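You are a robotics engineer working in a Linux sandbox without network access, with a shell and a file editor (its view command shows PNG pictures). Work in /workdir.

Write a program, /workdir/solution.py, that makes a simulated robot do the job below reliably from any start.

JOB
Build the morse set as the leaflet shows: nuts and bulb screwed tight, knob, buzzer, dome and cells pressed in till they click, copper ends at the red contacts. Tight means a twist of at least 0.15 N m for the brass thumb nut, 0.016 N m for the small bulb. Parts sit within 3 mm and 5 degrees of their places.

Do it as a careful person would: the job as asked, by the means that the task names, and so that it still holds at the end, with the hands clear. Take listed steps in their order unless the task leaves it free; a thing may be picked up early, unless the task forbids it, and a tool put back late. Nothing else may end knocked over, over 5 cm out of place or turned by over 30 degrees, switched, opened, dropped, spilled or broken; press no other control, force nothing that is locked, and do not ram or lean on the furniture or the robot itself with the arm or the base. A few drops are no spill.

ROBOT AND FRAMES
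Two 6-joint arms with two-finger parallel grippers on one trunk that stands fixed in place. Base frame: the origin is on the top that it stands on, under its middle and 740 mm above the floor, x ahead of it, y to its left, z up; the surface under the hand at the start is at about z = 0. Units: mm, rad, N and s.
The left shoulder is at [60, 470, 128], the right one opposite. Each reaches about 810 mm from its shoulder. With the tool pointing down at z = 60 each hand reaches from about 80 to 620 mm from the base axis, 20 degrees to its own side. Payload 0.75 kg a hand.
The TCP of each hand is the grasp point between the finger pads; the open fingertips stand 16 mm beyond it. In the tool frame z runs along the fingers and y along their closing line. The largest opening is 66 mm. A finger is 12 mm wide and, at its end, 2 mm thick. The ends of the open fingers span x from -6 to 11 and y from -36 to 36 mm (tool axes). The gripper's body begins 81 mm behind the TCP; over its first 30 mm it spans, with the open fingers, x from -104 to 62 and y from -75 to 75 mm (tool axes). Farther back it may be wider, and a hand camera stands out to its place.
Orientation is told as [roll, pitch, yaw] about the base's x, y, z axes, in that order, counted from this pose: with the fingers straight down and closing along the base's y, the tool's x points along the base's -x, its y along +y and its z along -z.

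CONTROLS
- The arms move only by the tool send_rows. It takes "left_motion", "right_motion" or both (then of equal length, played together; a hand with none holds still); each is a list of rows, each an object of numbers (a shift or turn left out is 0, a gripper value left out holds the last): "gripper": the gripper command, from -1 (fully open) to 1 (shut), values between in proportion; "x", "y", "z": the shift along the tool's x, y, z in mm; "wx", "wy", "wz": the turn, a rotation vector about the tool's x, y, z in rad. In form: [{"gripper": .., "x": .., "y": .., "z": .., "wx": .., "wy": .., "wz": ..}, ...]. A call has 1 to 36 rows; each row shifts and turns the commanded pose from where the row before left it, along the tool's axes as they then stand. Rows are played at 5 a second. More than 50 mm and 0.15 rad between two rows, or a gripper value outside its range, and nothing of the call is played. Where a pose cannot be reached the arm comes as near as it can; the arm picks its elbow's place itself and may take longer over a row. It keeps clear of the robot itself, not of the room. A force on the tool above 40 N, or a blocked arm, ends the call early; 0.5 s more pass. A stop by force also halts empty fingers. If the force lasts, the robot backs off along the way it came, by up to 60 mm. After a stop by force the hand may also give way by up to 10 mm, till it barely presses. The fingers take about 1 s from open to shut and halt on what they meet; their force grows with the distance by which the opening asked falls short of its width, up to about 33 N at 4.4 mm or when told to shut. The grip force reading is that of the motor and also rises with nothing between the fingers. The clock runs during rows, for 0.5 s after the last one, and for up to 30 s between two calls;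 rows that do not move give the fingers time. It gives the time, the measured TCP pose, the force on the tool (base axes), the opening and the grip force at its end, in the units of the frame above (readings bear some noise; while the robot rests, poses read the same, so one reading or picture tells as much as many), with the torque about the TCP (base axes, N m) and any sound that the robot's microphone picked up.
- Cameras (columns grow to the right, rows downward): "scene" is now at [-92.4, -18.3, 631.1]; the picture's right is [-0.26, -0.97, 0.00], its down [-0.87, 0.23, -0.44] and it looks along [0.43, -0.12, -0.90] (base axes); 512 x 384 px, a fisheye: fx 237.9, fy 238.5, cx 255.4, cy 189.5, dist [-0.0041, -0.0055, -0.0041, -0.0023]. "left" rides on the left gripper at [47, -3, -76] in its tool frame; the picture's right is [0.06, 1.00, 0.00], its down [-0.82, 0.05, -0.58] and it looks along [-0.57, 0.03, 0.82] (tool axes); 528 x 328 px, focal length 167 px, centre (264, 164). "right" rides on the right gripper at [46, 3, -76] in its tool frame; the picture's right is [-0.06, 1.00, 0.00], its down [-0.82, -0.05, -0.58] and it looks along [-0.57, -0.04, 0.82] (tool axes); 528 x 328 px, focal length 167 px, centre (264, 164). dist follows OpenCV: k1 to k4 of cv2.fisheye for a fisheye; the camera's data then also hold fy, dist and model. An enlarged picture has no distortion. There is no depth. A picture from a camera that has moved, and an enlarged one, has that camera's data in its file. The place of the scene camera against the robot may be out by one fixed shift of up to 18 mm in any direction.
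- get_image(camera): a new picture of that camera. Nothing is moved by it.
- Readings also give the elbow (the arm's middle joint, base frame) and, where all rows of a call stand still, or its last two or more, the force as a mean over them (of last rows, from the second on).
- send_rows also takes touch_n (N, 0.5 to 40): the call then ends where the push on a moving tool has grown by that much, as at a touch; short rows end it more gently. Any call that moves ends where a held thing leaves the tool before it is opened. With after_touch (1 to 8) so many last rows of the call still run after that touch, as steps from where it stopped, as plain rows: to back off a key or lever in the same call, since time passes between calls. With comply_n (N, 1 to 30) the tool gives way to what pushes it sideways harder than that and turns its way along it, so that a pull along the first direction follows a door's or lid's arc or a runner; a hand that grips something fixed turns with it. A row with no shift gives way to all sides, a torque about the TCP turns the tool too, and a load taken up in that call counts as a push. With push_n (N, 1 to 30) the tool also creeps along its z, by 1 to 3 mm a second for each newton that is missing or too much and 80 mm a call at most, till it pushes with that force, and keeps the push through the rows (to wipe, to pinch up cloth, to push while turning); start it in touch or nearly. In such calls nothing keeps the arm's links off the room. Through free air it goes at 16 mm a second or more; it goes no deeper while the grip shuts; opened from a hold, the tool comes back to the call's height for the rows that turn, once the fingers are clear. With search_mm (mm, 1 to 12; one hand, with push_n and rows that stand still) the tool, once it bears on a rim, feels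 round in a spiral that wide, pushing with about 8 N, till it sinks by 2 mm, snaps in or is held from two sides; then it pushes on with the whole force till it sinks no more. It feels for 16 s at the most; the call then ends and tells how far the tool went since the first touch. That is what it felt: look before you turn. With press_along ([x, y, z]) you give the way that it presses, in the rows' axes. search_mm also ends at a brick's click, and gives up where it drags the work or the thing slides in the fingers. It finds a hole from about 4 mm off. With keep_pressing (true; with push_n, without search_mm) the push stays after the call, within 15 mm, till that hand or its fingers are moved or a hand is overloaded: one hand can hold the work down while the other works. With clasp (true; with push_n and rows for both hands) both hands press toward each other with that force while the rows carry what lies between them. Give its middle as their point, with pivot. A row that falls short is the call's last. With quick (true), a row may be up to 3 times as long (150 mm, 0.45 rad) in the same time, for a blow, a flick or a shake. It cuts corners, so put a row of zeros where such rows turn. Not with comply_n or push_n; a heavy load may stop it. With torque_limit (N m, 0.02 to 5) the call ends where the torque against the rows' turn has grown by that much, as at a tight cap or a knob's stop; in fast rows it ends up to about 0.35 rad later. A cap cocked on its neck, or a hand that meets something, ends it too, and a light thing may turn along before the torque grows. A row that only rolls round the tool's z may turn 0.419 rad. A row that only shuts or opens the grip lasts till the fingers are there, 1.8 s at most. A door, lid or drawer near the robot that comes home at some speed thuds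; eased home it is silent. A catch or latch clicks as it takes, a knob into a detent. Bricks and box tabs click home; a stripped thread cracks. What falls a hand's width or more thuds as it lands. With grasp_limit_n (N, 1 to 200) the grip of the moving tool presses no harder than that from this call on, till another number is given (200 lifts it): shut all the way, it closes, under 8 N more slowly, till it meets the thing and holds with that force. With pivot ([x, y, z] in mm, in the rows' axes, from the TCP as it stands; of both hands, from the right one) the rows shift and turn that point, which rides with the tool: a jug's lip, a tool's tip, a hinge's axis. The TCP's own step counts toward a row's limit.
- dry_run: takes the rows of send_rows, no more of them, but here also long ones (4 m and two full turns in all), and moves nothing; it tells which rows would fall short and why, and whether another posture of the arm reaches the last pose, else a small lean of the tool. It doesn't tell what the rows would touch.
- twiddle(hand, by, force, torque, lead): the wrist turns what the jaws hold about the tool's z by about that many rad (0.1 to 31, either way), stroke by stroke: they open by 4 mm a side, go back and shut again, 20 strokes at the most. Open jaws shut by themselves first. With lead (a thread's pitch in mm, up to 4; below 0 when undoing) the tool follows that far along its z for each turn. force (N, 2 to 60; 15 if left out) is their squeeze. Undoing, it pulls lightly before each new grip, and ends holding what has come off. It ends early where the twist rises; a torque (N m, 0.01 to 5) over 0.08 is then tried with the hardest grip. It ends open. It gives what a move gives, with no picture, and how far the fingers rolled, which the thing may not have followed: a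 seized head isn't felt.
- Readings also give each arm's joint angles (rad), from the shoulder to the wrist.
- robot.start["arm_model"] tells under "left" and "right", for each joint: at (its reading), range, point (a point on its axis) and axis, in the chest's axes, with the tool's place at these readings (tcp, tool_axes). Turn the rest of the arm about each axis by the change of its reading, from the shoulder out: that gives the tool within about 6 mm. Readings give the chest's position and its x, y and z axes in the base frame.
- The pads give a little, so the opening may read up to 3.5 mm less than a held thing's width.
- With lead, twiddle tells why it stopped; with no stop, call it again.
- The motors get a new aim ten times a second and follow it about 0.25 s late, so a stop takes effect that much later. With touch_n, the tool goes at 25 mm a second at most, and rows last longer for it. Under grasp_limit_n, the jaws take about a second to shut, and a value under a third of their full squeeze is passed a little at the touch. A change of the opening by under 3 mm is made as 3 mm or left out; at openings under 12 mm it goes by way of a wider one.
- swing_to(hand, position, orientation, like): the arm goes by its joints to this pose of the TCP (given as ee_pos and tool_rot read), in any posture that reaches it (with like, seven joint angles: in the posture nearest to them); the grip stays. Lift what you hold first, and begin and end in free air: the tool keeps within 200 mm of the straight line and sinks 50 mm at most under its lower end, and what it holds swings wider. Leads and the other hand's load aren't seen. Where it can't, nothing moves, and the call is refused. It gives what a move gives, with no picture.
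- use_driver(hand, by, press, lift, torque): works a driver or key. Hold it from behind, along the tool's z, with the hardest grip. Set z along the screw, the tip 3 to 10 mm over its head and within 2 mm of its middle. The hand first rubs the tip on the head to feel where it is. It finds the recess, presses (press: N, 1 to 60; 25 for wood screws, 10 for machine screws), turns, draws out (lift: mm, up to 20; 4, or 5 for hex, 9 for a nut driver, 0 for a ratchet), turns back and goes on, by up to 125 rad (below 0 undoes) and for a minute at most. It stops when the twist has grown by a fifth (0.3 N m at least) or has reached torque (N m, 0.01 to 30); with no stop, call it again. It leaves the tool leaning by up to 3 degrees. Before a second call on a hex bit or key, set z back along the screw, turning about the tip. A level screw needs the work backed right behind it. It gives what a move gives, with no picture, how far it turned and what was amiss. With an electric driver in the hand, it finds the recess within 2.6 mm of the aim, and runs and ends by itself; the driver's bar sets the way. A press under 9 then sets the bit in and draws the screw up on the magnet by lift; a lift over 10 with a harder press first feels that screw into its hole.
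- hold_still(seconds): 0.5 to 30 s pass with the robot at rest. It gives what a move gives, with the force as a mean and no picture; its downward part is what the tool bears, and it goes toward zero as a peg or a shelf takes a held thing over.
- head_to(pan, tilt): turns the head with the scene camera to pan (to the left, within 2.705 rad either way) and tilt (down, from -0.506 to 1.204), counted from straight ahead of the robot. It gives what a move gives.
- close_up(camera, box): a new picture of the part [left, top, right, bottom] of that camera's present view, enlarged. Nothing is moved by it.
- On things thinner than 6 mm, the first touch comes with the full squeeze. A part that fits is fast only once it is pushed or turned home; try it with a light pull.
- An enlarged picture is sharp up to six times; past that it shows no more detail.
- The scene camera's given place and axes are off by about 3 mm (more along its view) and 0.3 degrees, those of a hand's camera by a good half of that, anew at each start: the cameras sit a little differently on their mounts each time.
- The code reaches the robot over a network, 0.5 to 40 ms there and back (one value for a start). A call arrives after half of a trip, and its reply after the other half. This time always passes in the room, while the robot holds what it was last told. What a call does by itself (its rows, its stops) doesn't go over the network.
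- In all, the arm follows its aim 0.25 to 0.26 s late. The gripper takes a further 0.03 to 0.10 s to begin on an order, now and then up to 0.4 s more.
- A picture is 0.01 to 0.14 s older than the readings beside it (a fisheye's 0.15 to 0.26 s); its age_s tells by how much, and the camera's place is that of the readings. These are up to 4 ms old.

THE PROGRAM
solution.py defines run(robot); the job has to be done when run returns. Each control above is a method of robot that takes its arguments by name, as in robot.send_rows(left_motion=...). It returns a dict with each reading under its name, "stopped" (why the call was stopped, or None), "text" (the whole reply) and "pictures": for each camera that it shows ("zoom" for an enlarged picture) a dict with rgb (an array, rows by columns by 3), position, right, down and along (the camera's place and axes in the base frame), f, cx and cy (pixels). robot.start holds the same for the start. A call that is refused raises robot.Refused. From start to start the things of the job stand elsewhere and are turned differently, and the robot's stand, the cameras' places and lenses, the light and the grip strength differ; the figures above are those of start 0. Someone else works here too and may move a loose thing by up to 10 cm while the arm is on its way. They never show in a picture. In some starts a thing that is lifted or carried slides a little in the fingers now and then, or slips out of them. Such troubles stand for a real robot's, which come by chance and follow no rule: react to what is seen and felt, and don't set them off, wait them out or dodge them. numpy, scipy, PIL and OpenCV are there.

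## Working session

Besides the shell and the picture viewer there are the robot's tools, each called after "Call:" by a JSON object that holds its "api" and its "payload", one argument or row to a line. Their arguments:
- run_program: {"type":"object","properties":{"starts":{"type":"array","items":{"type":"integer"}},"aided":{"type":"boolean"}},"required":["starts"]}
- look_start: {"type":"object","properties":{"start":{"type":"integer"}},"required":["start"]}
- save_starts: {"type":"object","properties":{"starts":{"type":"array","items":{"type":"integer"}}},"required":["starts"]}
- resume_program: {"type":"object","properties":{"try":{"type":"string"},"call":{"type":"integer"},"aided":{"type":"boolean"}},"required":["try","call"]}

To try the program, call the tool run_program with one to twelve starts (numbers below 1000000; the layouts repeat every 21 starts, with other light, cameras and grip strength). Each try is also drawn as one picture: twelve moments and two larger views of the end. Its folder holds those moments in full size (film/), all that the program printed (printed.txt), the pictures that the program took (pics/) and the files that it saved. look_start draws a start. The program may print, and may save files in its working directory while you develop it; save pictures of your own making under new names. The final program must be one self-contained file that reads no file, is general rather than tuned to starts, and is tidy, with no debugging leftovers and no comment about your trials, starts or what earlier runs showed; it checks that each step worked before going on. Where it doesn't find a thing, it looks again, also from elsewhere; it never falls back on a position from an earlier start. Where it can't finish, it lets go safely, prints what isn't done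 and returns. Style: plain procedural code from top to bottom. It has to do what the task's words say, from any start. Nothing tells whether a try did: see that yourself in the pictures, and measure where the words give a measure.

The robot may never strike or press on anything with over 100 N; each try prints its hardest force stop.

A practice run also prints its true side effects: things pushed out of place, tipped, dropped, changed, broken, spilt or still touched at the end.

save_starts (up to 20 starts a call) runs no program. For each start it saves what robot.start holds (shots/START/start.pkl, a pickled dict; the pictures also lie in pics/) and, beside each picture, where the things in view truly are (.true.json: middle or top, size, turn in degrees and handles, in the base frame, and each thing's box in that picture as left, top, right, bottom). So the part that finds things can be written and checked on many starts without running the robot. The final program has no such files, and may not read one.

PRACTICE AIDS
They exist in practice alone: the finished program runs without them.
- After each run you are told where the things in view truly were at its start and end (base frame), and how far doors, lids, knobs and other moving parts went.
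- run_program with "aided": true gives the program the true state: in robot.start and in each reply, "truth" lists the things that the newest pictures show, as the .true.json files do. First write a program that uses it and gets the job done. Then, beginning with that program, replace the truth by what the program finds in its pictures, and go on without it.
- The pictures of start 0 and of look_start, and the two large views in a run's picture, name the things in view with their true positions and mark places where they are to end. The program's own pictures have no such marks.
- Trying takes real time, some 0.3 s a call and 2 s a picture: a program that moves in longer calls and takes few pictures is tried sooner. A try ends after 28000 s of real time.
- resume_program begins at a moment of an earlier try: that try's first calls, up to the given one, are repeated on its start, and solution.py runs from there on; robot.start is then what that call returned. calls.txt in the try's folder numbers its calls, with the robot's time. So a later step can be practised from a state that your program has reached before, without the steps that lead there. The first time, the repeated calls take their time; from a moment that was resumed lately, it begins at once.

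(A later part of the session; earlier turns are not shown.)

```bash
cd /workdir && wc -l dev/*.py && cat dev/build.py && cat dev/head.txt
```

```text
   289 dev/arm.py
    54 dev/ba.py
    46 dev/ba2.py
    27 dev/boardp.py
    18 dev/build.py
    20 dev/dbg.py
    93 dev/exp.py
   260 dev/find.py
   452 dev/job.py
    40 dev/kin.py
   115 dev/plan.py
    12 dev/plot.py
   143 dev/see.py
   127 dev/shapes.py
    20 dev/t1.py
    36 dev/t10.py
    49 dev/t11.py
    11 dev/t2.py
    25 dev/t3.py
    28 dev/t4.py
    16 dev/t5.py
    15 dev/t6.py
     8 dev/t7.py
    30 dev/t8.py
    22 dev/t9.py
   285 dev/vis.py
    41 dev/x0.py
  2282 total
"""python dev/build.py [dev]: writes /workdir/solution.py from the modules (dev: keeps logging)."""
import re, sys
dev = 'dev' in sys.argv[1:]
HEAD = open('/workdir/dev/head.txt').read()
out = []
for name in 'vis shapes arm see find plan job'.split():
    text = open('/workdir/dev/%s.py' % name).read()
    text = re.sub(r'^from (vis|shapes|arm|see|find|plan) import \*\n', '', text, flags=re.M)
    if not dev:
        text = re.sub(r'^# DEV\n.*?^# END\n?', '', text, flags=re.M | re.S)
        text = re.sub(r'^.*# DEV\n', '', text, flags=re.M)
        text = re.sub(r'^ *(note|snap|trace)\(.*\n', '', text, flags=re.M)
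        text = text.replace('Refused as refusal:\n        return', 'Refused:\n        return')
    out.append(text.strip('\n'))
text = HEAD + '\n\n\n'.join(out) + '\n'
compile(text, 'solution.py', 'exec')
open('/workdir/solution.py', 'w').write(text)
print(len(text.split('\n')), 'lines')
"""Builds the morse set in the leaflet's order.

The head's camera finds the board and the parts; the hands' cameras measure them closely by fitting edge models.
Every part is picked up, sighted over its seat, lowered, pressed or screwed home, and checked."""
```

```bash
cd /workdir && cat dev/shapes.py dev/arm.py
```

```text
from vis import *

# ---------------------------------------------------------------- the kit (mm; the board's x runs right, y ahead)

BOARD_TOP, TRAY_FLOOR, STRIP_REST = 18.0, 4.0, 16.0
STUDS = [(-95, -55), (-40, -55)]
POST, RING, SOCKET = (85, -55), (28, 40), (92, 40)
HOLDERS = [(-92, 35), (-34, 35)]


def board_shape():
    top = BOARD_TOP
    shape = [box('wood', (-124.2, 124.2), (-84.15, 84.15), (0, top - 0.5), trust=0.3),
             box('wood', (-123.2, 123.2), (-83.2, 83.2), (1, top), trust=0),
             lathe('brass', [(4.86, top), (4.86, 26.8), (4.06, 27.6)], POST, 20),
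             lathe('white', [(18.9, top), (18.9, 24.05)], RING), disc('any', 15.32, 24.05, RING),
             lathe('white', [(19.87, top), (19.87, 21.8)], SOCKET),
             lathe('brass', [(11.55, 21.8), (11.55, 30.3)], SOCKET, creases=True), disc('any', 5.08, 30.3, SOCKET)]
    shape += [lathe('brass', [(2.87, top), (2.87, 36.85), (2.07, 37.65)], stud, 20) for stud in STUDS]
    for x, y in HOLDERS:
        floor, paint = 21.25, (21.25, 21.35)
        shape += [box('dark', (x - 16.3, x + 16.3), (y - 28.75, y + 28.75), (top, floor), trust=0.5),
                  box('white', (x - 8.57, x + 8.57), (y + 11.35, y + 15.55), paint),
                  box('white', (x - 2.1, x + 2.1), (y + 4.88, y + 22.02), paint),
                  box('white', (x - 7.37, x + 7.37), (y - 14.65, y - 10.9), paint)]
        for side, end in ((-1, 'dark'), (1, 'red')):
            shape += [box('dark', (x + side * 13.65, x + side * 16.38), (y - 28.65, y + 28.65), (floor, 28.4), trust=0.5),
                      box(end, (x - 12.6, x + 12.6), (y + side * 25.9, y + side * 28.8), (floor, 38.8), trust=0.5)]
    for material, path in [('dark', [(-98, 6), (-113, -8), (-116, -30), (-112, -47)]),
                           ('dark', [(-63.9, 62), (-62.2, 9)]),
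                           ('red', [(-9, 73.9), (24, 72.2)]), ('red', [(29, 72), (88, 73.9)]),
                           ('red', [(28, 60), (27.9, 69)]), ('red', [(92, 61), (91.9, 70)]),
                           ('green', [(43.5, 29.4), (58, 12), (60, -30), (81.5, -51.5)]),
                           ('green', [(75.4, 29), (66, 12), (61, -6.1)])]:
        shape += wire(material, path, top + 0.78, 0.72)
    return shape


def tray_shape(x, y):
    shape = [box('grey', (-x, x), (-y, y), (0, TRAY_FLOOR))]
    for side in (-1, 1):
        shape += [box('grey', (-x, x), (side * y, side * (y - 3)), (TRAY_FLOOR, 13)),
                  box('grey', (side * x, side * (x - 3)), (-y, y), (TRAY_FLOOR, 13))]
    return shape


def finger_shape(opening):
    """Both fingers in the tool's frame: the wedges that are fitted, and their roots, which only hide things."""
    wedge = [(x, y, 16) for x in (-1.1, 8.9) for y in (-0.08, 1.4)] + [(x, y, -24) for x in (-15.6, 17) for y in (4, 18.8)]
    root = [(x, y, z) for x, z, inner, outer in [(-17, -24, 4, 19), (18, -24, 4, 19), (-29, -52, 6, 27), (25, -36, 5, 26),
                                                 (32, -48, 5, 25), (32, -58, 5, 25), (20, -74, 6, 25), (-20, -74, 6, 25)]
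            for y in (inner, outer)]
    return [solid(material, (np.array(corners) + (0, opening / 2, 0)) * (1, side, 1), trust=trust)
            for side in (-1, 1) for material, corners, trust in (('dark', wedge, 1), ('any', root, 0))]


def lying(material, profile, **options):
    """A turned solid about the x axis; the profile lists (radius, x)."""
    return solid(material, [(x, r * np.cos(a), r * np.sin(a)) for r, x in profile for a in np.arange(40) * np.pi / 20],
                 **options)


BOARD = board_shape()
UNDER_BOARD = [box('table', (-135, 135), (-95, 95), (-1, 0), trust=0)]
TABLE_TOP = [box('table', (-1000, 1000), (-1000, 1000), (-50, 0), trust=0)]
KEY_TRAY = tray_shape(134, 84) + [box('grey', (x - 4, x + 4), ys, (TRAY_FLOOR, top), trust=0) for x in (-60, 60)
                                  for ys, top in (((22, 25), 19), ((25, 55), STRIP_REST), ((55, 58), 19))]
LAMP_TRAY = (tray_shape(109, 84) + [box('grey', (30, 70), (y - 1.5, y + 1.5), (TRAY_FLOOR, 11), trust=0) for y in (-50, -20, 20, 50)]
             + [lathe('grey', [(1.6, TRAY_FLOOR), (1.6, 13)], (7.6 * np.cos(a) - 70, 7.6 * np.sin(a)), 6, trust=0)
                for a in np.arange(10) * np.pi / 5])
GRIPPER_BODY = [box('any', (-104, 62), (-75, 75), (-130, -81), trust=0)]
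ROBOT_FEET = [((60, 470), 105), ((60, -470), 105), ((0, 0), 45)]
LEAFLET = [solid('any', [(x, y, z) for x, z in ((0, 0), (134, 265), (193, 0)) for y in (-300, 300)], trust=0)]
LEAFLET_FOOT = [box('grey', (0, 24), (-210, 210), (0, 1)), box('table', (-14, 0), (-210, 210), (0, 1))]
SHAPES = {
    'spacer': [box('dark', (-42.35, 42.35), (-10.95, 10.95), (0, 11.9), creases=True)]
              + [disc('black', 3.65, 11.9, (x, 0), sides=24) for x in (-27.5, 27.5)],
    'strip': [box('brass', (-104.8, 104.8), (-9.7, 9.7), (0.3, 1)),
              lathe('brass', [(2.7, 1), (2.7, 9.4), (2.1, 10)], (90, 0), 20, creases=True)]
             + [disc('any', 3.68, 1, (x, 0), sides=24, trust=3) for x in (-90, -35)],
    'nut': [lathe('brass', [(12.25, 4.5), (12.22, 14.5)], creases=True), disc('black', 2.95, 14.5, sides=24),
            lathe('brass', [(7.3, 0.1), (7.3, 4.5)], sides=24), disc('any', 7.4, 0.03), disc('black', 3.05, 0, sides=24)],
    'knob': [lathe('dark', [(9.85, 0), (9.85, 1.5), (7.5, 6)], trust=0.3, creases=True), disc('black', 3, 0, sides=24),
             lathe('dark', [(7.5, 6), (7.5, 11)], sides=24, trust=0.3), disc('dark', 13.62, 21.2, trust=2),
             lathe('dark', [(13.2, 10.4), (14.85, 12), (14.85, 19), (13.5, 21.1)], trust=0.15)],
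    'buzzer': [lathe('dark', [(14.92, 0), (14.92, 18.5), (13.75, 19.6)]), disc('white', 11.03, 19.6),
               disc('dark', 9.4, 19.63), disc('brass', 3.2, 19.66, sides=20)],
    'bulb': [lathe('glass', [(4.8, 13), (6.55, 15), (6.55, 26.3), (6, 27.5), (3, 30)], sides=24),
             disc('any', 3.05, 30, sides=24, trust=0.4),
             lathe('any', [(2, 0), (4.5, 2.4), (4.5, 13)], sides=24, trust=0.3)],
    'dome': [lathe('red', [(14.66, 0), (14.66, 28.3), (13.6, 32.3), (10.9, 35.2), (6, 37.5), (2, 38)])],
    'cell': [lying('blue', [(12.2, -24.4), (12.88, -23.7), (12.88, 10.7)]),
             lying('copper', [(12.88, 10.7), (12.88, 22.35), (12.2, 23.05)]),
             lying('grey', [(3.3, 23.05), (3.3, 25.2)], trust=0.3)]}


# Where each part belongs on the board, in the leaflet's order.
SEATS = {'spacer': pose((-67.5, -55, BOARD_TOP)), 'strip': pose((-5, -55, 30)),
         'nut 1': pose((*STUDS[0], 31)), 'nut 2': pose((*STUDS[1], 31)), 'knob': pose((*POST, 31)),
         'buzzer': pose((*RING, BOARD_TOP)), 'bulb': pose((*SOCKET, 21.8)), 'dome': pose((*SOCKET, 21.8)),
         'cell 1': pose((*HOLDERS[0], 34.1), (0, 0, np.pi / 2)), 'cell 2': pose((*HOLDERS[1], 34.1), (0, 0, np.pi / 2))}

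# alike: in how many turns it looks the same; turn step: of the search for it (degrees);
# tips, along: where the fingertips take it; aside: from the hand's roll axis; open, width, squeeze: the fingers;
# entry, stop: how far above its seat it first meets the board, and where it comes to bear; fix: what makes it fast;
# yaw: how the hand is best turned over the seat.
COLUMNS = ('alike', 'turn step', 'tips', 'along', 'aside', 'open', 'width', 'squeeze', 'entry', 'stop', 'fix', 'yaw')
PARTS = {sort: dict(zip(COLUMNS, values)) for sort, values in {
    'spacer': (2, 10, 3, 0, 3.5, 44, 20.8, 200, 19.7, 0, None, 0),
    'strip': (1, 3, -7, -6, 3.5, 40, 18.9, 200, 7.7, 0, None, 0),
    'nut': (12, 360, 6.5, 0, 1.5, 40, 24.1, 200, 6.7, 5.5, 'screw', 1),
    'knob': (12, 360, 12.5, 0, 3, 46, 28.5, 200, 9, 2, 'press', -1),
    'buzzer': (12, 360, 9, 0, 3, 46, 28.5, 200, 6, 1.5, 'press', 0),
    'bulb': (12, 360, 18, 0, 1.5, 30, 12.2, 13, 8.5, 5.5, 'screw', 1),
    'dome': (12, 360, 18, 0, 3, 46, 28.2, 200, 30, 2, 'press', 0),
    'cell': (1, 15, -2.5, 0, 2.5, 42, 24.5, 200, 17.6, 8.5, 'press', 0)}.items()}
# How a part may lie once it has fallen, as heading, pitch and roll (degrees).
ANY_TILT = [(turn, tilt, 0) for tilt, step in ((0, 360), (30, 45), (60, 30), (90, 20), (120, 30), (150, 45), (180, 360))
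            for turn in range(0, 360, step)]
TUMBLES = {'spacer': [(turn, tilt, roll) for turn in (-8, 0, 8) for tilt in (-20, 0, 20) for roll in (-25, 0, 25, 90)],
           'strip': [(turn, tilt, roll) for turn in (0, 180) for tilt in (-7, 0, 7) for roll in (-20, 0, 20)],
           'cell': [(turn + end, tilt, 0) for turn in (-12, 0, 12) for end in (0, 180) for tilt in (-20, 0, 20)]}
# The pitches and rolls (degrees) in which a part is at rest on a flat top.
STANCES = {'spacer': [(0, 0), (0, 90)], 'strip': [(0, 0)], 'nut': [(0, 0), (41, 0), (90, 0), (180, 0)],
           'knob': [(0, 0), (61, 0), (90, 0), (180, 0)], 'buzzer': [(0, 0), (90, 0), (180, 0)],
           'bulb': [(0, 0), (90, 0), (180, 0)], 'dome': [(0, 0), (90, 0)], 'cell': [(0, 0)]}
NUT_TWIST, BULB_TWIST = 0.26, 0.07  # the wrist's twist (N m), its own friction included, that shows them to be tight
from shapes import *

# ---------------------------------------------------------------- the arms

HANDS = ('left', 'right')
JOINTS = [0, 1, 3, 4, 5, 6]
DOWN = np.diag([-1.0, 1.0, -1.0])
UP = np.array([0, 0, 1.0])
# How far each joint's command must run ahead of the joint while it turns backward, and forward (rad),
# and what the arm's weight adds to that as the shoulder leans out.
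LEAD = np.array([[-2.3, -22.6, -15.1, -3.3, -3.8, -2.4], [2.3, -2.2, 0.1, 2.5, 2.7, 2.4]]) / 1000
SAG = np.array([[0, -21.4, 0, 0, 0, 0], [0, -8.7, 0, 0, 0, 0]]) / 1000
STIFFNESS = np.array([300, 300, 280, 30, 30, 8.2])  # N m for each radian that a command runs ahead

# How unsure things are at first: the joints' offsets, the step to the fingers, and the board's place.
DOUBT = np.r_[0.015, 0.012, 0.012, 0.04, 0.025, 0.02, [0.6] * 3, [0.004] * 3, 2, 2, 0.01]


class Trouble(Exception):
    """A step went wrong in a way that the step itself cannot mend."""


def read_pose(reading, hand):
    turn = Rotation.from_euler('xyz', reading[hand + '_tool_rot']).as_matrix()
    return pose(reading[hand + '_ee_pos'], turn @ DOWN)


def raised(T, height):
    return pose(height * UP) @ T


def forward(arm, joints):
    """The tool's pose at these joint angles, and its step (in its own axes) for each radian of each joint."""
    T, axes, points = np.eye(4), [], []
    turns = Rotation.from_rotvec(arm['axes'] * (joints - arm['at'])[:, None]).as_matrix()
    for axis, point, turn in zip(arm['axes'], arm['points'], turns):
        axes.append(T[:3, :3] @ axis)
        points.append(apply(T, point))
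        T = T @ pose(point - turn @ point, turn)
    T = T @ arm['tool']
    return T, np.column_stack([np.cross(axes, T[:3, 3] - np.array(points)) @ T[:3, :3], axes @ T[:3, :3]]).T


def solve_joints(arm, target, joints):
    for _ in range(40):
        T, J = forward(arm, joints)
        step = np.linalg.solve(J, gap(T, target))
        joints = joints + step / max(1, np.abs(step).max() / 0.3)
        if np.abs(step).max() < 1e-5:
            break
    return joints


def new_arm(robot, hand, scene):
    """The arm's model. Its errors are six joint offsets and a small step from the tool to the fingers."""
    start = robot.start
    model = start['arm_model'][hand]
    chest = pose(start['chest position'], np.transpose(start['chest axes']))
    arm = {'robot': robot, 'hand': hand, 'scene': scene,
           'at': np.take(model['at'], JOINTS), 'range': np.take(model['range'], JOINTS, 0),
           'points': apply(chest, np.take(model['point'], JOINTS, 0)),
           'axes': unit(np.take(model['axis'], JOINTS, 0) @ chest[:3, :3].T),
           'tool': chest @ pose(model['tcp'], Rotation.from_matrix(np.transpose(model['tool_axes'])).as_matrix()),
           'errors': np.zeros(12), 'doubt': np.diag(DOUBT ** 2), 'calibrated': False,
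           'held': None, 'errand': None, 'clicked': False}
    arm['spin'] = np.sign(arm['axes'][5] @ arm['tool'][:3, 2]) * np.eye(6)[5]  # the joints' step for a clockwise radian
    arm['lens'] = start['pictures'][hand]
    arm['read mount'] = arm['mount'] = inverse(arm['tool']) @ camera_pose(arm['lens'])
    take_reading(arm, start)
    after_stop(arm)
    return arm


def take_reading(arm, reading):
    hand = arm['hand']
    arm['joints'] = solve_joints(arm, read_pose(reading, hand), np.take(reading[hand + '_joint angles'], JOINTS))
    arm['width'], arm['force'] = reading[hand + '_width'], np.array(reading[hand + '_wrist_force'])
    arm['reading'] = reading


def hand_pose(arm, joints=None, errors=None):
    """Where the fingers truly are."""
    joints = arm['joints'] if joints is None else joints
    errors = arm['errors'] if errors is None else errors
    return nudged(forward(arm, joints + errors[:6])[0], errors[6:12])


def joints_for(arm, target, near=None):
    """The joint readings that put the fingers at the target, with the elbow up."""
    if near is None:
        bearings = [np.arctan2(*(T[:3, 3] - arm['points'][0])[1::-1]) for T in (arm['tool'], target)]
        near = np.array([arm['at'][0] + arm['axes'][0, 2] * (bearings[1] - bearings[0]), 0.3, 1.4, 0, 1.4, 0])
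        T, J = forward(arm, near)
        near[5] = gap(T, target)[5] * J[5, 5]
    joints = solve_joints(arm, target @ inverse(nudged(np.eye(4), arm['errors'][6:])), near) - arm['errors'][:6]
    joints[5] = (joints[5] + np.pi) % (2 * np.pi) - np.pi
    return joints


def within_reach(arm, target, joints, margin=0.0):
    """Whether these joint angles are allowed and do put the fingers at the target."""
    return (np.abs(gap(hand_pose(arm, joints), target)).max() < 0.05 and joints[2] > 0.1 + 4 * margin
            and (joints > arm['range'][:, 0] + margin).all() and (joints < arm['range'][:, 1] - margin).all())


def aim_for(joints, side=0):
    """The command that keeps the joints here; side is 1 for a joint that turns forward, -1 backward, 0 at rest."""
    low, high = LEAD + SAG * np.sin(joints[1])
    return joints + (high + low + side * (high - low)) / 2


def command(arm, control, **arguments):
    reading = getattr(arm['robot'], control)(**arguments)
    take_reading(arm, reading)
    heard = reading['text'].partition('heard:')[2].partition('\n')[0]
    arm['clicked'] |= 'snap' in heard or 'click' in heard
    trace(arm, control, arguments, reading)
    return reading


def settle_aim(arm):
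    """Makes the commanded pose known, and such that the arm rests without pushing; False if that is refused."""
    aim = aim_for(arm['joints'])
    T = forward(arm, aim)[0]
    position, turn = T[:3, 3].round(1), Rotation.from_matrix(T[:3, :3] @ DOWN).as_euler('xyz').round(3)
    try:
        command(arm, 'swing_to', hand=arm['hand'], position=position.tolist(), orientation=turn.tolist(),
                like=np.insert(aim, 2, 0).tolist())
    except arm['robot'].Refused as refusal:
        note('REFUSED', refusal)
        return False
    arm['aim'], arm['sent'] = aim, pose(position, Rotation.from_euler('xyz', turn).as_matrix() @ DOWN)
    return True


def after_stop(arm):
    if not settle_aim(arm):
        arm['aim'], arm['sent'] = arm['joints'], forward(arm, arm['joints'])[0]


def as_row(step):
    return dict(zip(('x', 'y', 'z', 'wx', 'wy', 'wz'), np.asarray(step).tolist()))


def jaws(opening):
    return {'gripper': float(np.clip(1 - opening / 33, -1, 1))}


def send(arm, rows, **options):
    """Plays the rows. Only a stop on torque is expected; it makes the answer False."""
    for first in range(0, len(rows), 36):
        reading = command(arm, 'send_rows', **{arm['hand'] + '_motion': rows[first:first + 36]}, **options)
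        if reading['stopped'] or 'out of reach' in reading['text']:
            after_stop(arm)
            if 'torque' in str(reading['stopped']) and 'torque_limit' in options:
                return False
            raise Trouble(reading['stopped'] or 'the arm could not get there')
    return True


def play(arm, aims, opening=None):
    """Sends the commanded joint angles through these values, one row for each."""
    rows, sent = [], arm['sent']
    for joints in aims:
        target = forward(arm, joints)[0]
        way = gap(sent, target)
        for left in range(int(max(np.linalg.norm(way[:3]) / 45, np.linalg.norm(way[3:]) / 0.14)) + 1, 0, -1):
            way = gap(sent, target) / left
            way = np.r_[way[:3].round(1), way[3:].round(3)]
            rows.append(as_row(way))
            sent = nudged(sent, way)
    if opening is not None:
        rows[0].update(jaws(opening))
    arm['aim'], arm['sent'] = aims[-1], sent
    send(arm, rows)


def joint_path(arm, start, target, stride):
    """Joint angles along a straight line to the target, stride mm apart but closer at both ends."""
    goal = joints_for(arm, target)
    if not within_reach(arm, target, goal):
        raise Trouble('that is out of reach')
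    origin = hand_pose(arm, start)[:3, 3]
    length = max(np.linalg.norm(target[:3, 3] - origin), 250 * np.abs(goal - start)[3:].max())
    count = int(length / stride) + 1
    speeds = np.minimum(1, (np.minimum(np.arange(count + 6), np.arange(count + 6)[::-1]) + 1) ** 1.5 * 2.5 / stride)
    if stride <= 2.5:
        speeds = np.ones(count)
    path = []
    for part in np.cumsum(speeds) / speeds.sum():
        between = start + part * (goal - start)
        T = hand_pose(arm, between)
        T[:3, 3] = origin + part * (target[:3, 3] - origin)
        path.append(joints_for(arm, T, between))
    return path


def follow(arm, path, opening=None):
    """Takes the joints along the path, each commanded as far ahead as its friction needs."""
    path, aims = np.array([arm['joints'], *path]), []
    side = np.clip((arm['aim'] - aim_for(path[0])) / (aim_for(path[0], 1) - aim_for(path[0])), -1, 1)
    for joints, step in zip(path, [*np.diff(path, axis=0), np.zeros(6)]):
        side = np.clip(side + step / 0.0012, -1, 1)
        aims.append(aim_for(joints, side))
    play(arm, aims + [aims[-1], aim_for(path[-1])], opening)
    print(HANDS.index(arm['hand']), 1, len(path), int(arm['held'] is not None), *path[-1], *np.clip(path[-1] - path[max(0, len(path) - 5)], -0.005, 0.005), *side, *(aims[-1] - path[-1]), *(aim_for(path[-1]) - path[-1]), *(arm['joints'] - path[-1]), file=open('leads.txt', 'a'))  # DEV


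def path_through(arm, start, legs):
    """Joint angles along straight legs, each a pose of the fingers and the length of a row."""
    path = [start]
    for target, stride in legs:
        path += joint_path(arm, path[-1], target, stride)
    return path[1:]


def move(arm, *legs, opening=None):
    follow(arm, path_through(arm, arm['joints'], legs), opening)


def miss(arm, target):
    """How far the hand is beside the target, and how far above it."""
    error = hand_pose(arm)[:3, 3] - target[:3, 3]
    note('  error', error)
    return np.hypot(*error[:2]), error[2]


def home_in(arm, target, across, upright, tries=3):
    """Corrects the hand's place until it is so near the target (mm), or the tries are used up."""
    for _ in range(tries):
        beside, above = miss(arm, target)
        if beside < across and abs(above) < upright:
            break
        move(arm, (target, 1.5))


def press(arm, target, force):
    """Presses straight down at the target with about this force, without tilting the hand."""
    joints = joints_for(arm, target, arm['joints'])
    T, J = forward(arm, joints)
    torques = J[:3].T @ (T[:3, :3].T @ UP) * -force / 1000
    side = np.clip(3 * torques / np.abs(torques).max(), -1, 1)
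    aim = aim_for(joints, side) + torques / STIFFNESS
    play(arm, [arm['aim'] + (aim - arm['aim']) * part for part in (0.25, 0.5, 0.75, 1, 1)])


def relax(arm):
    play(arm, [aim_for(arm['joints'])] * 2)


def set_fingers(arm, opening, **options):
    send(arm, [jaws(opening), {'x': 0}, {'x': 0}], **options)


def roll(arm, angle, rate, opening=None, about=None, **options):
    """Sets the fingers, then rolls the hand clockwise, about its own axis or a point; False if it stopped on torque."""
    count = int(abs(angle) / rate) + 1
    step, pivot = round(angle / count, 3), np.zeros(3)
    if about is not None:
        pivot[:2] = apply(inverse(hand_pose(arm)), about)[:2].round(1)
        options['pivot'] = pivot.tolist()
    arm['sent'] = arm['sent'] @ pose(pivot, (0, 0, step * count)) @ pose(-pivot)
    arm['aim'] = solve_joints(arm, arm['sent'], arm['aim'] + arm['spin'] * angle)
    fingers = [] if opening is None else [jaws(opening)]
    return send(arm, fingers + [{'wz': step}] * count, **options)


def twist(arm):
    """The clockwise torque of the last joint's motor (N m)."""
    return STIFFNESS[5] * arm['spin'] @ (arm['aim'] - arm['joints'])


def pointing_down(position, yaw=0.0, pitch=0.0):
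    """A hand's pose, turned by yaw about the vertical and then by pitch about its closing line."""
    return pose(position, Rotation.from_euler('ZY', (yaw, pitch)).as_matrix() @ DOWN)


# DEV
LOG = []
def note(*a):
    if not LOG: LOG.append(open('log.txt', 'w'))
    print(*[np.round(x, 2).tolist() if isinstance(x, np.ndarray) else round(x, 3) if isinstance(x, float) else x for x in a], file=LOG[0], flush=True)
CALLS = [0]
def trace(arm, control, arguments, reading):
    CALLS[0] += 1
    keys = [l for l in reading['text'].split('\n') if not l.startswith(('time', 'left_', 'right_', 'chest', 'head', 'left joints', 'right joints'))]
    n = len(arguments.get(arm['hand'] + '_motion', []))
    note('   #%d' % CALLS[0], arm['hand'][0], control, n, {k: v for k, v in arguments.items() if 'motion' not in k and k not in ('hand', 'like', 'position', 'orientation')} or '', 't', reading['time'], hand_pose(arm)[:3, 3], 'w', arm['width'], 'F', arm['force'], *keys)
# END
```

```bash
cd /workdir && cat dev/plan.py
```

```text
from find import *

# ---------------------------------------------------------------- choosing grasps and ways

RELAY = (12, -14)  # a free spot on the board, where a part can wait for the other hand or for a better grasp
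# The least bend of the elbow (rad) and the least room from the robot's own body (mm), in three grades of ease.
EASY, FAIR, TIGHT = {'elbow': 0.85, 'margin': 18}, {'elbow': 0.8, 'margin': 6}, {'elbow': 0, 'margin': 2}


def yaw_of(hand):
    return heading(hand @ pose(rotation=DOWN))


def safe_height(arm, held=None):
    """The height of the hand at which it and its load pass over everything."""
    bodies = [body for body in obstacles(arm['scene']) if body[0] is not LEAFLET]
    highest = max(42, *(corners_of(*body)[:, 2].max() for body in bodies))
    held = held or arm['held']
    return highest + 16 + max(16, corners_of(SHAPES[kind(held[0])], held[1])[:, 2].max() if held else 0)


def dry_run(arm, path):
    """Whether the robot can follow these joint angles without meeting itself."""
    some = np.linspace(0, len(path) - 1, min(len(path), 30)).round().astype(int)
    poses = [arm['sent']] + [forward(arm, aim_for(path[k]))[0] for k in some]
    rows = [as_row(gap(a, b)) for a, b in zip(poses, poses[1:])]
    CALLS[0] += 1  # DEV
    try:
        text = arm['robot'].dry_run(**{arm['hand'] + '_motion': rows})['text']
    except arm['robot'].Refused as refusal:
        note('dry run refused', refusal)
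        return False
    if 'fall short' in text: note('   dry run', text[:300].replace('\n', ' '))  # DEV
    return 'fall short' not in text


def route(arm, target, height, then=()):
    """Joint angles up to this height, across and down to the target, and on through the poses of then; or None."""
    here = hand_pose(arm)
    start, end = (raised(T, max(0, height - T[2, 3])) for T in (here, target))
    if np.linalg.norm(here[:2, 3] - target[:2, 3]) < 25 and np.abs(gap(here, target)[3:]).max() < 0.3:
        ways = [[(raised(here, max(0, target[2, 3] - here[2, 3])), 12)]]
    else:
        middle = (start[:3, 3] + end[:3, 3]) / 2
        out = np.r_[max(middle[0], 200), middle[1:]]
        ways = [[(start, 12)] + [(T, 35) for T in [*way, end]]
                for way in ([], [pointing_down(out)], [pose(out, start[:3, :3]), pose(out, end[:3, :3])])]
        ways.append([(raised(here, 12), 6), (pointing_down(out, yaw_of(here)), 20), (end, 35)])
    for way in ways:
        stops = way + [(target, 10)]
        legs = [leg for leg, last in zip(stops, [(here,)] + stops) if np.abs(gap(last[0], leg[0])).max() > 1e-3]
        try:
            path = path_through(arm, arm['joints'], legs or [(target, 2)])
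            more = [joint_path(arm, path[-1], T, 30)[-1] for T in then]
        except Trouble:
            continue
        if dry_run(arm, path[::len(path) // 20 + 1] + path[-1:] + more):
            return path
    return None


def travel(arm, target, opening=None):
    settle_aim(arm)
    path = route(arm, target, safe_height(arm))
    if path is None:
        raise Trouble('there is no way there')
    follow(arm, path, opening)


def park(arm):
    spot = pointing_down((290, 480 if arm['hand'] == 'left' else -480, 230))
    if np.linalg.norm(hand_pose(arm)[:3, 3] - spot[:3, 3]) > 30:
        travel(arm, spot)


def awkwardness(arm, T, opening, around, preferred, ease):
    """How poorly this pose suits the hand; infinite where it is out of reach or too close to something."""
    poses = T, raised(T, max(0, safe_height(arm) + 12 - T[2, 3]))
    joints = [joints_for(arm, U) for U in poses]
    if joints[0][2] < ease['elbow'] or not all(within_reach(arm, U, q, 0.05) for U, q in zip(poses, joints)):
        return np.inf
    room = clearance([(finger_shape(opening) + GRIPPER_BODY, T)], around)
    yaw = np.angle(np.exp(1j * (yaw_of(T) - preferred)))
    return np.inf if room < 1 else abs(yaw) + 0.4 * max(0, 7 - room) + 3 * max(0, 0.9 - joints[0][2])


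def workable(arm, T, margin):
    """Whether the hand can get to this pose, with this much room around it."""
    around = [pose(margin * np.array(way)) @ T for way in ((1, 0, -0.5), (0, 1, -0.5), (-1, 0, -0.5), (0, -1, -0.5))]
    return route(arm, raised(T, 30), safe_height(arm) + 12, around) is not None


def plan_transfer(arms, thing, goal, pitches, preferred, ease):
    """The best way to take the thing to the goal: an arm, its grasp, and the thing's poses at both ends; or None."""
    part = PARTS[thing['kind']]
    around = obstacles(arms[0]['scene'], thing)
    turns = 2 * np.pi * np.arange(part['alike']) / part['alike']
    for pitch in pitches:
        options = []
        for arm in arms:
            for flip in (0, np.pi)[:1 + (part['alike'] == 1)]:
                grasp = pointing_down((part['along'], 0, part['tips']), flip, pitch) @ pose((-part['aside'], 0, -16))
                ends = []
                for T, yaw in ((thing['pose'], preferred), (goal, part['yaw'])):
                    T = pose(T[:3, 3]) if len(turns) > 2 else T
                    costs = [(awkwardness(arm, turned(T, a) @ grasp, part['open'], around, yaw, ease), turned(T, a)) for a in turns]
                    ends.append(sorted((c for c in costs if c[0] < np.inf), key=lambda c: c[0]))
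                if all(ends):
                    options.append((ends[0][0][0] + ends[1][0][0], arm, grasp, ends))
        for _, arm, grasp, ends in sorted(options, key=lambda option: option[0]):
            park(*(other for other in arms if other is not arm))
            chosen = [next((T for _, T in end if workable(arm, T @ grasp, ease['margin'])), None) for end in ends]
            if all(T is not None for T in chosen):
                return arm, grasp, *chosen
    return None
```

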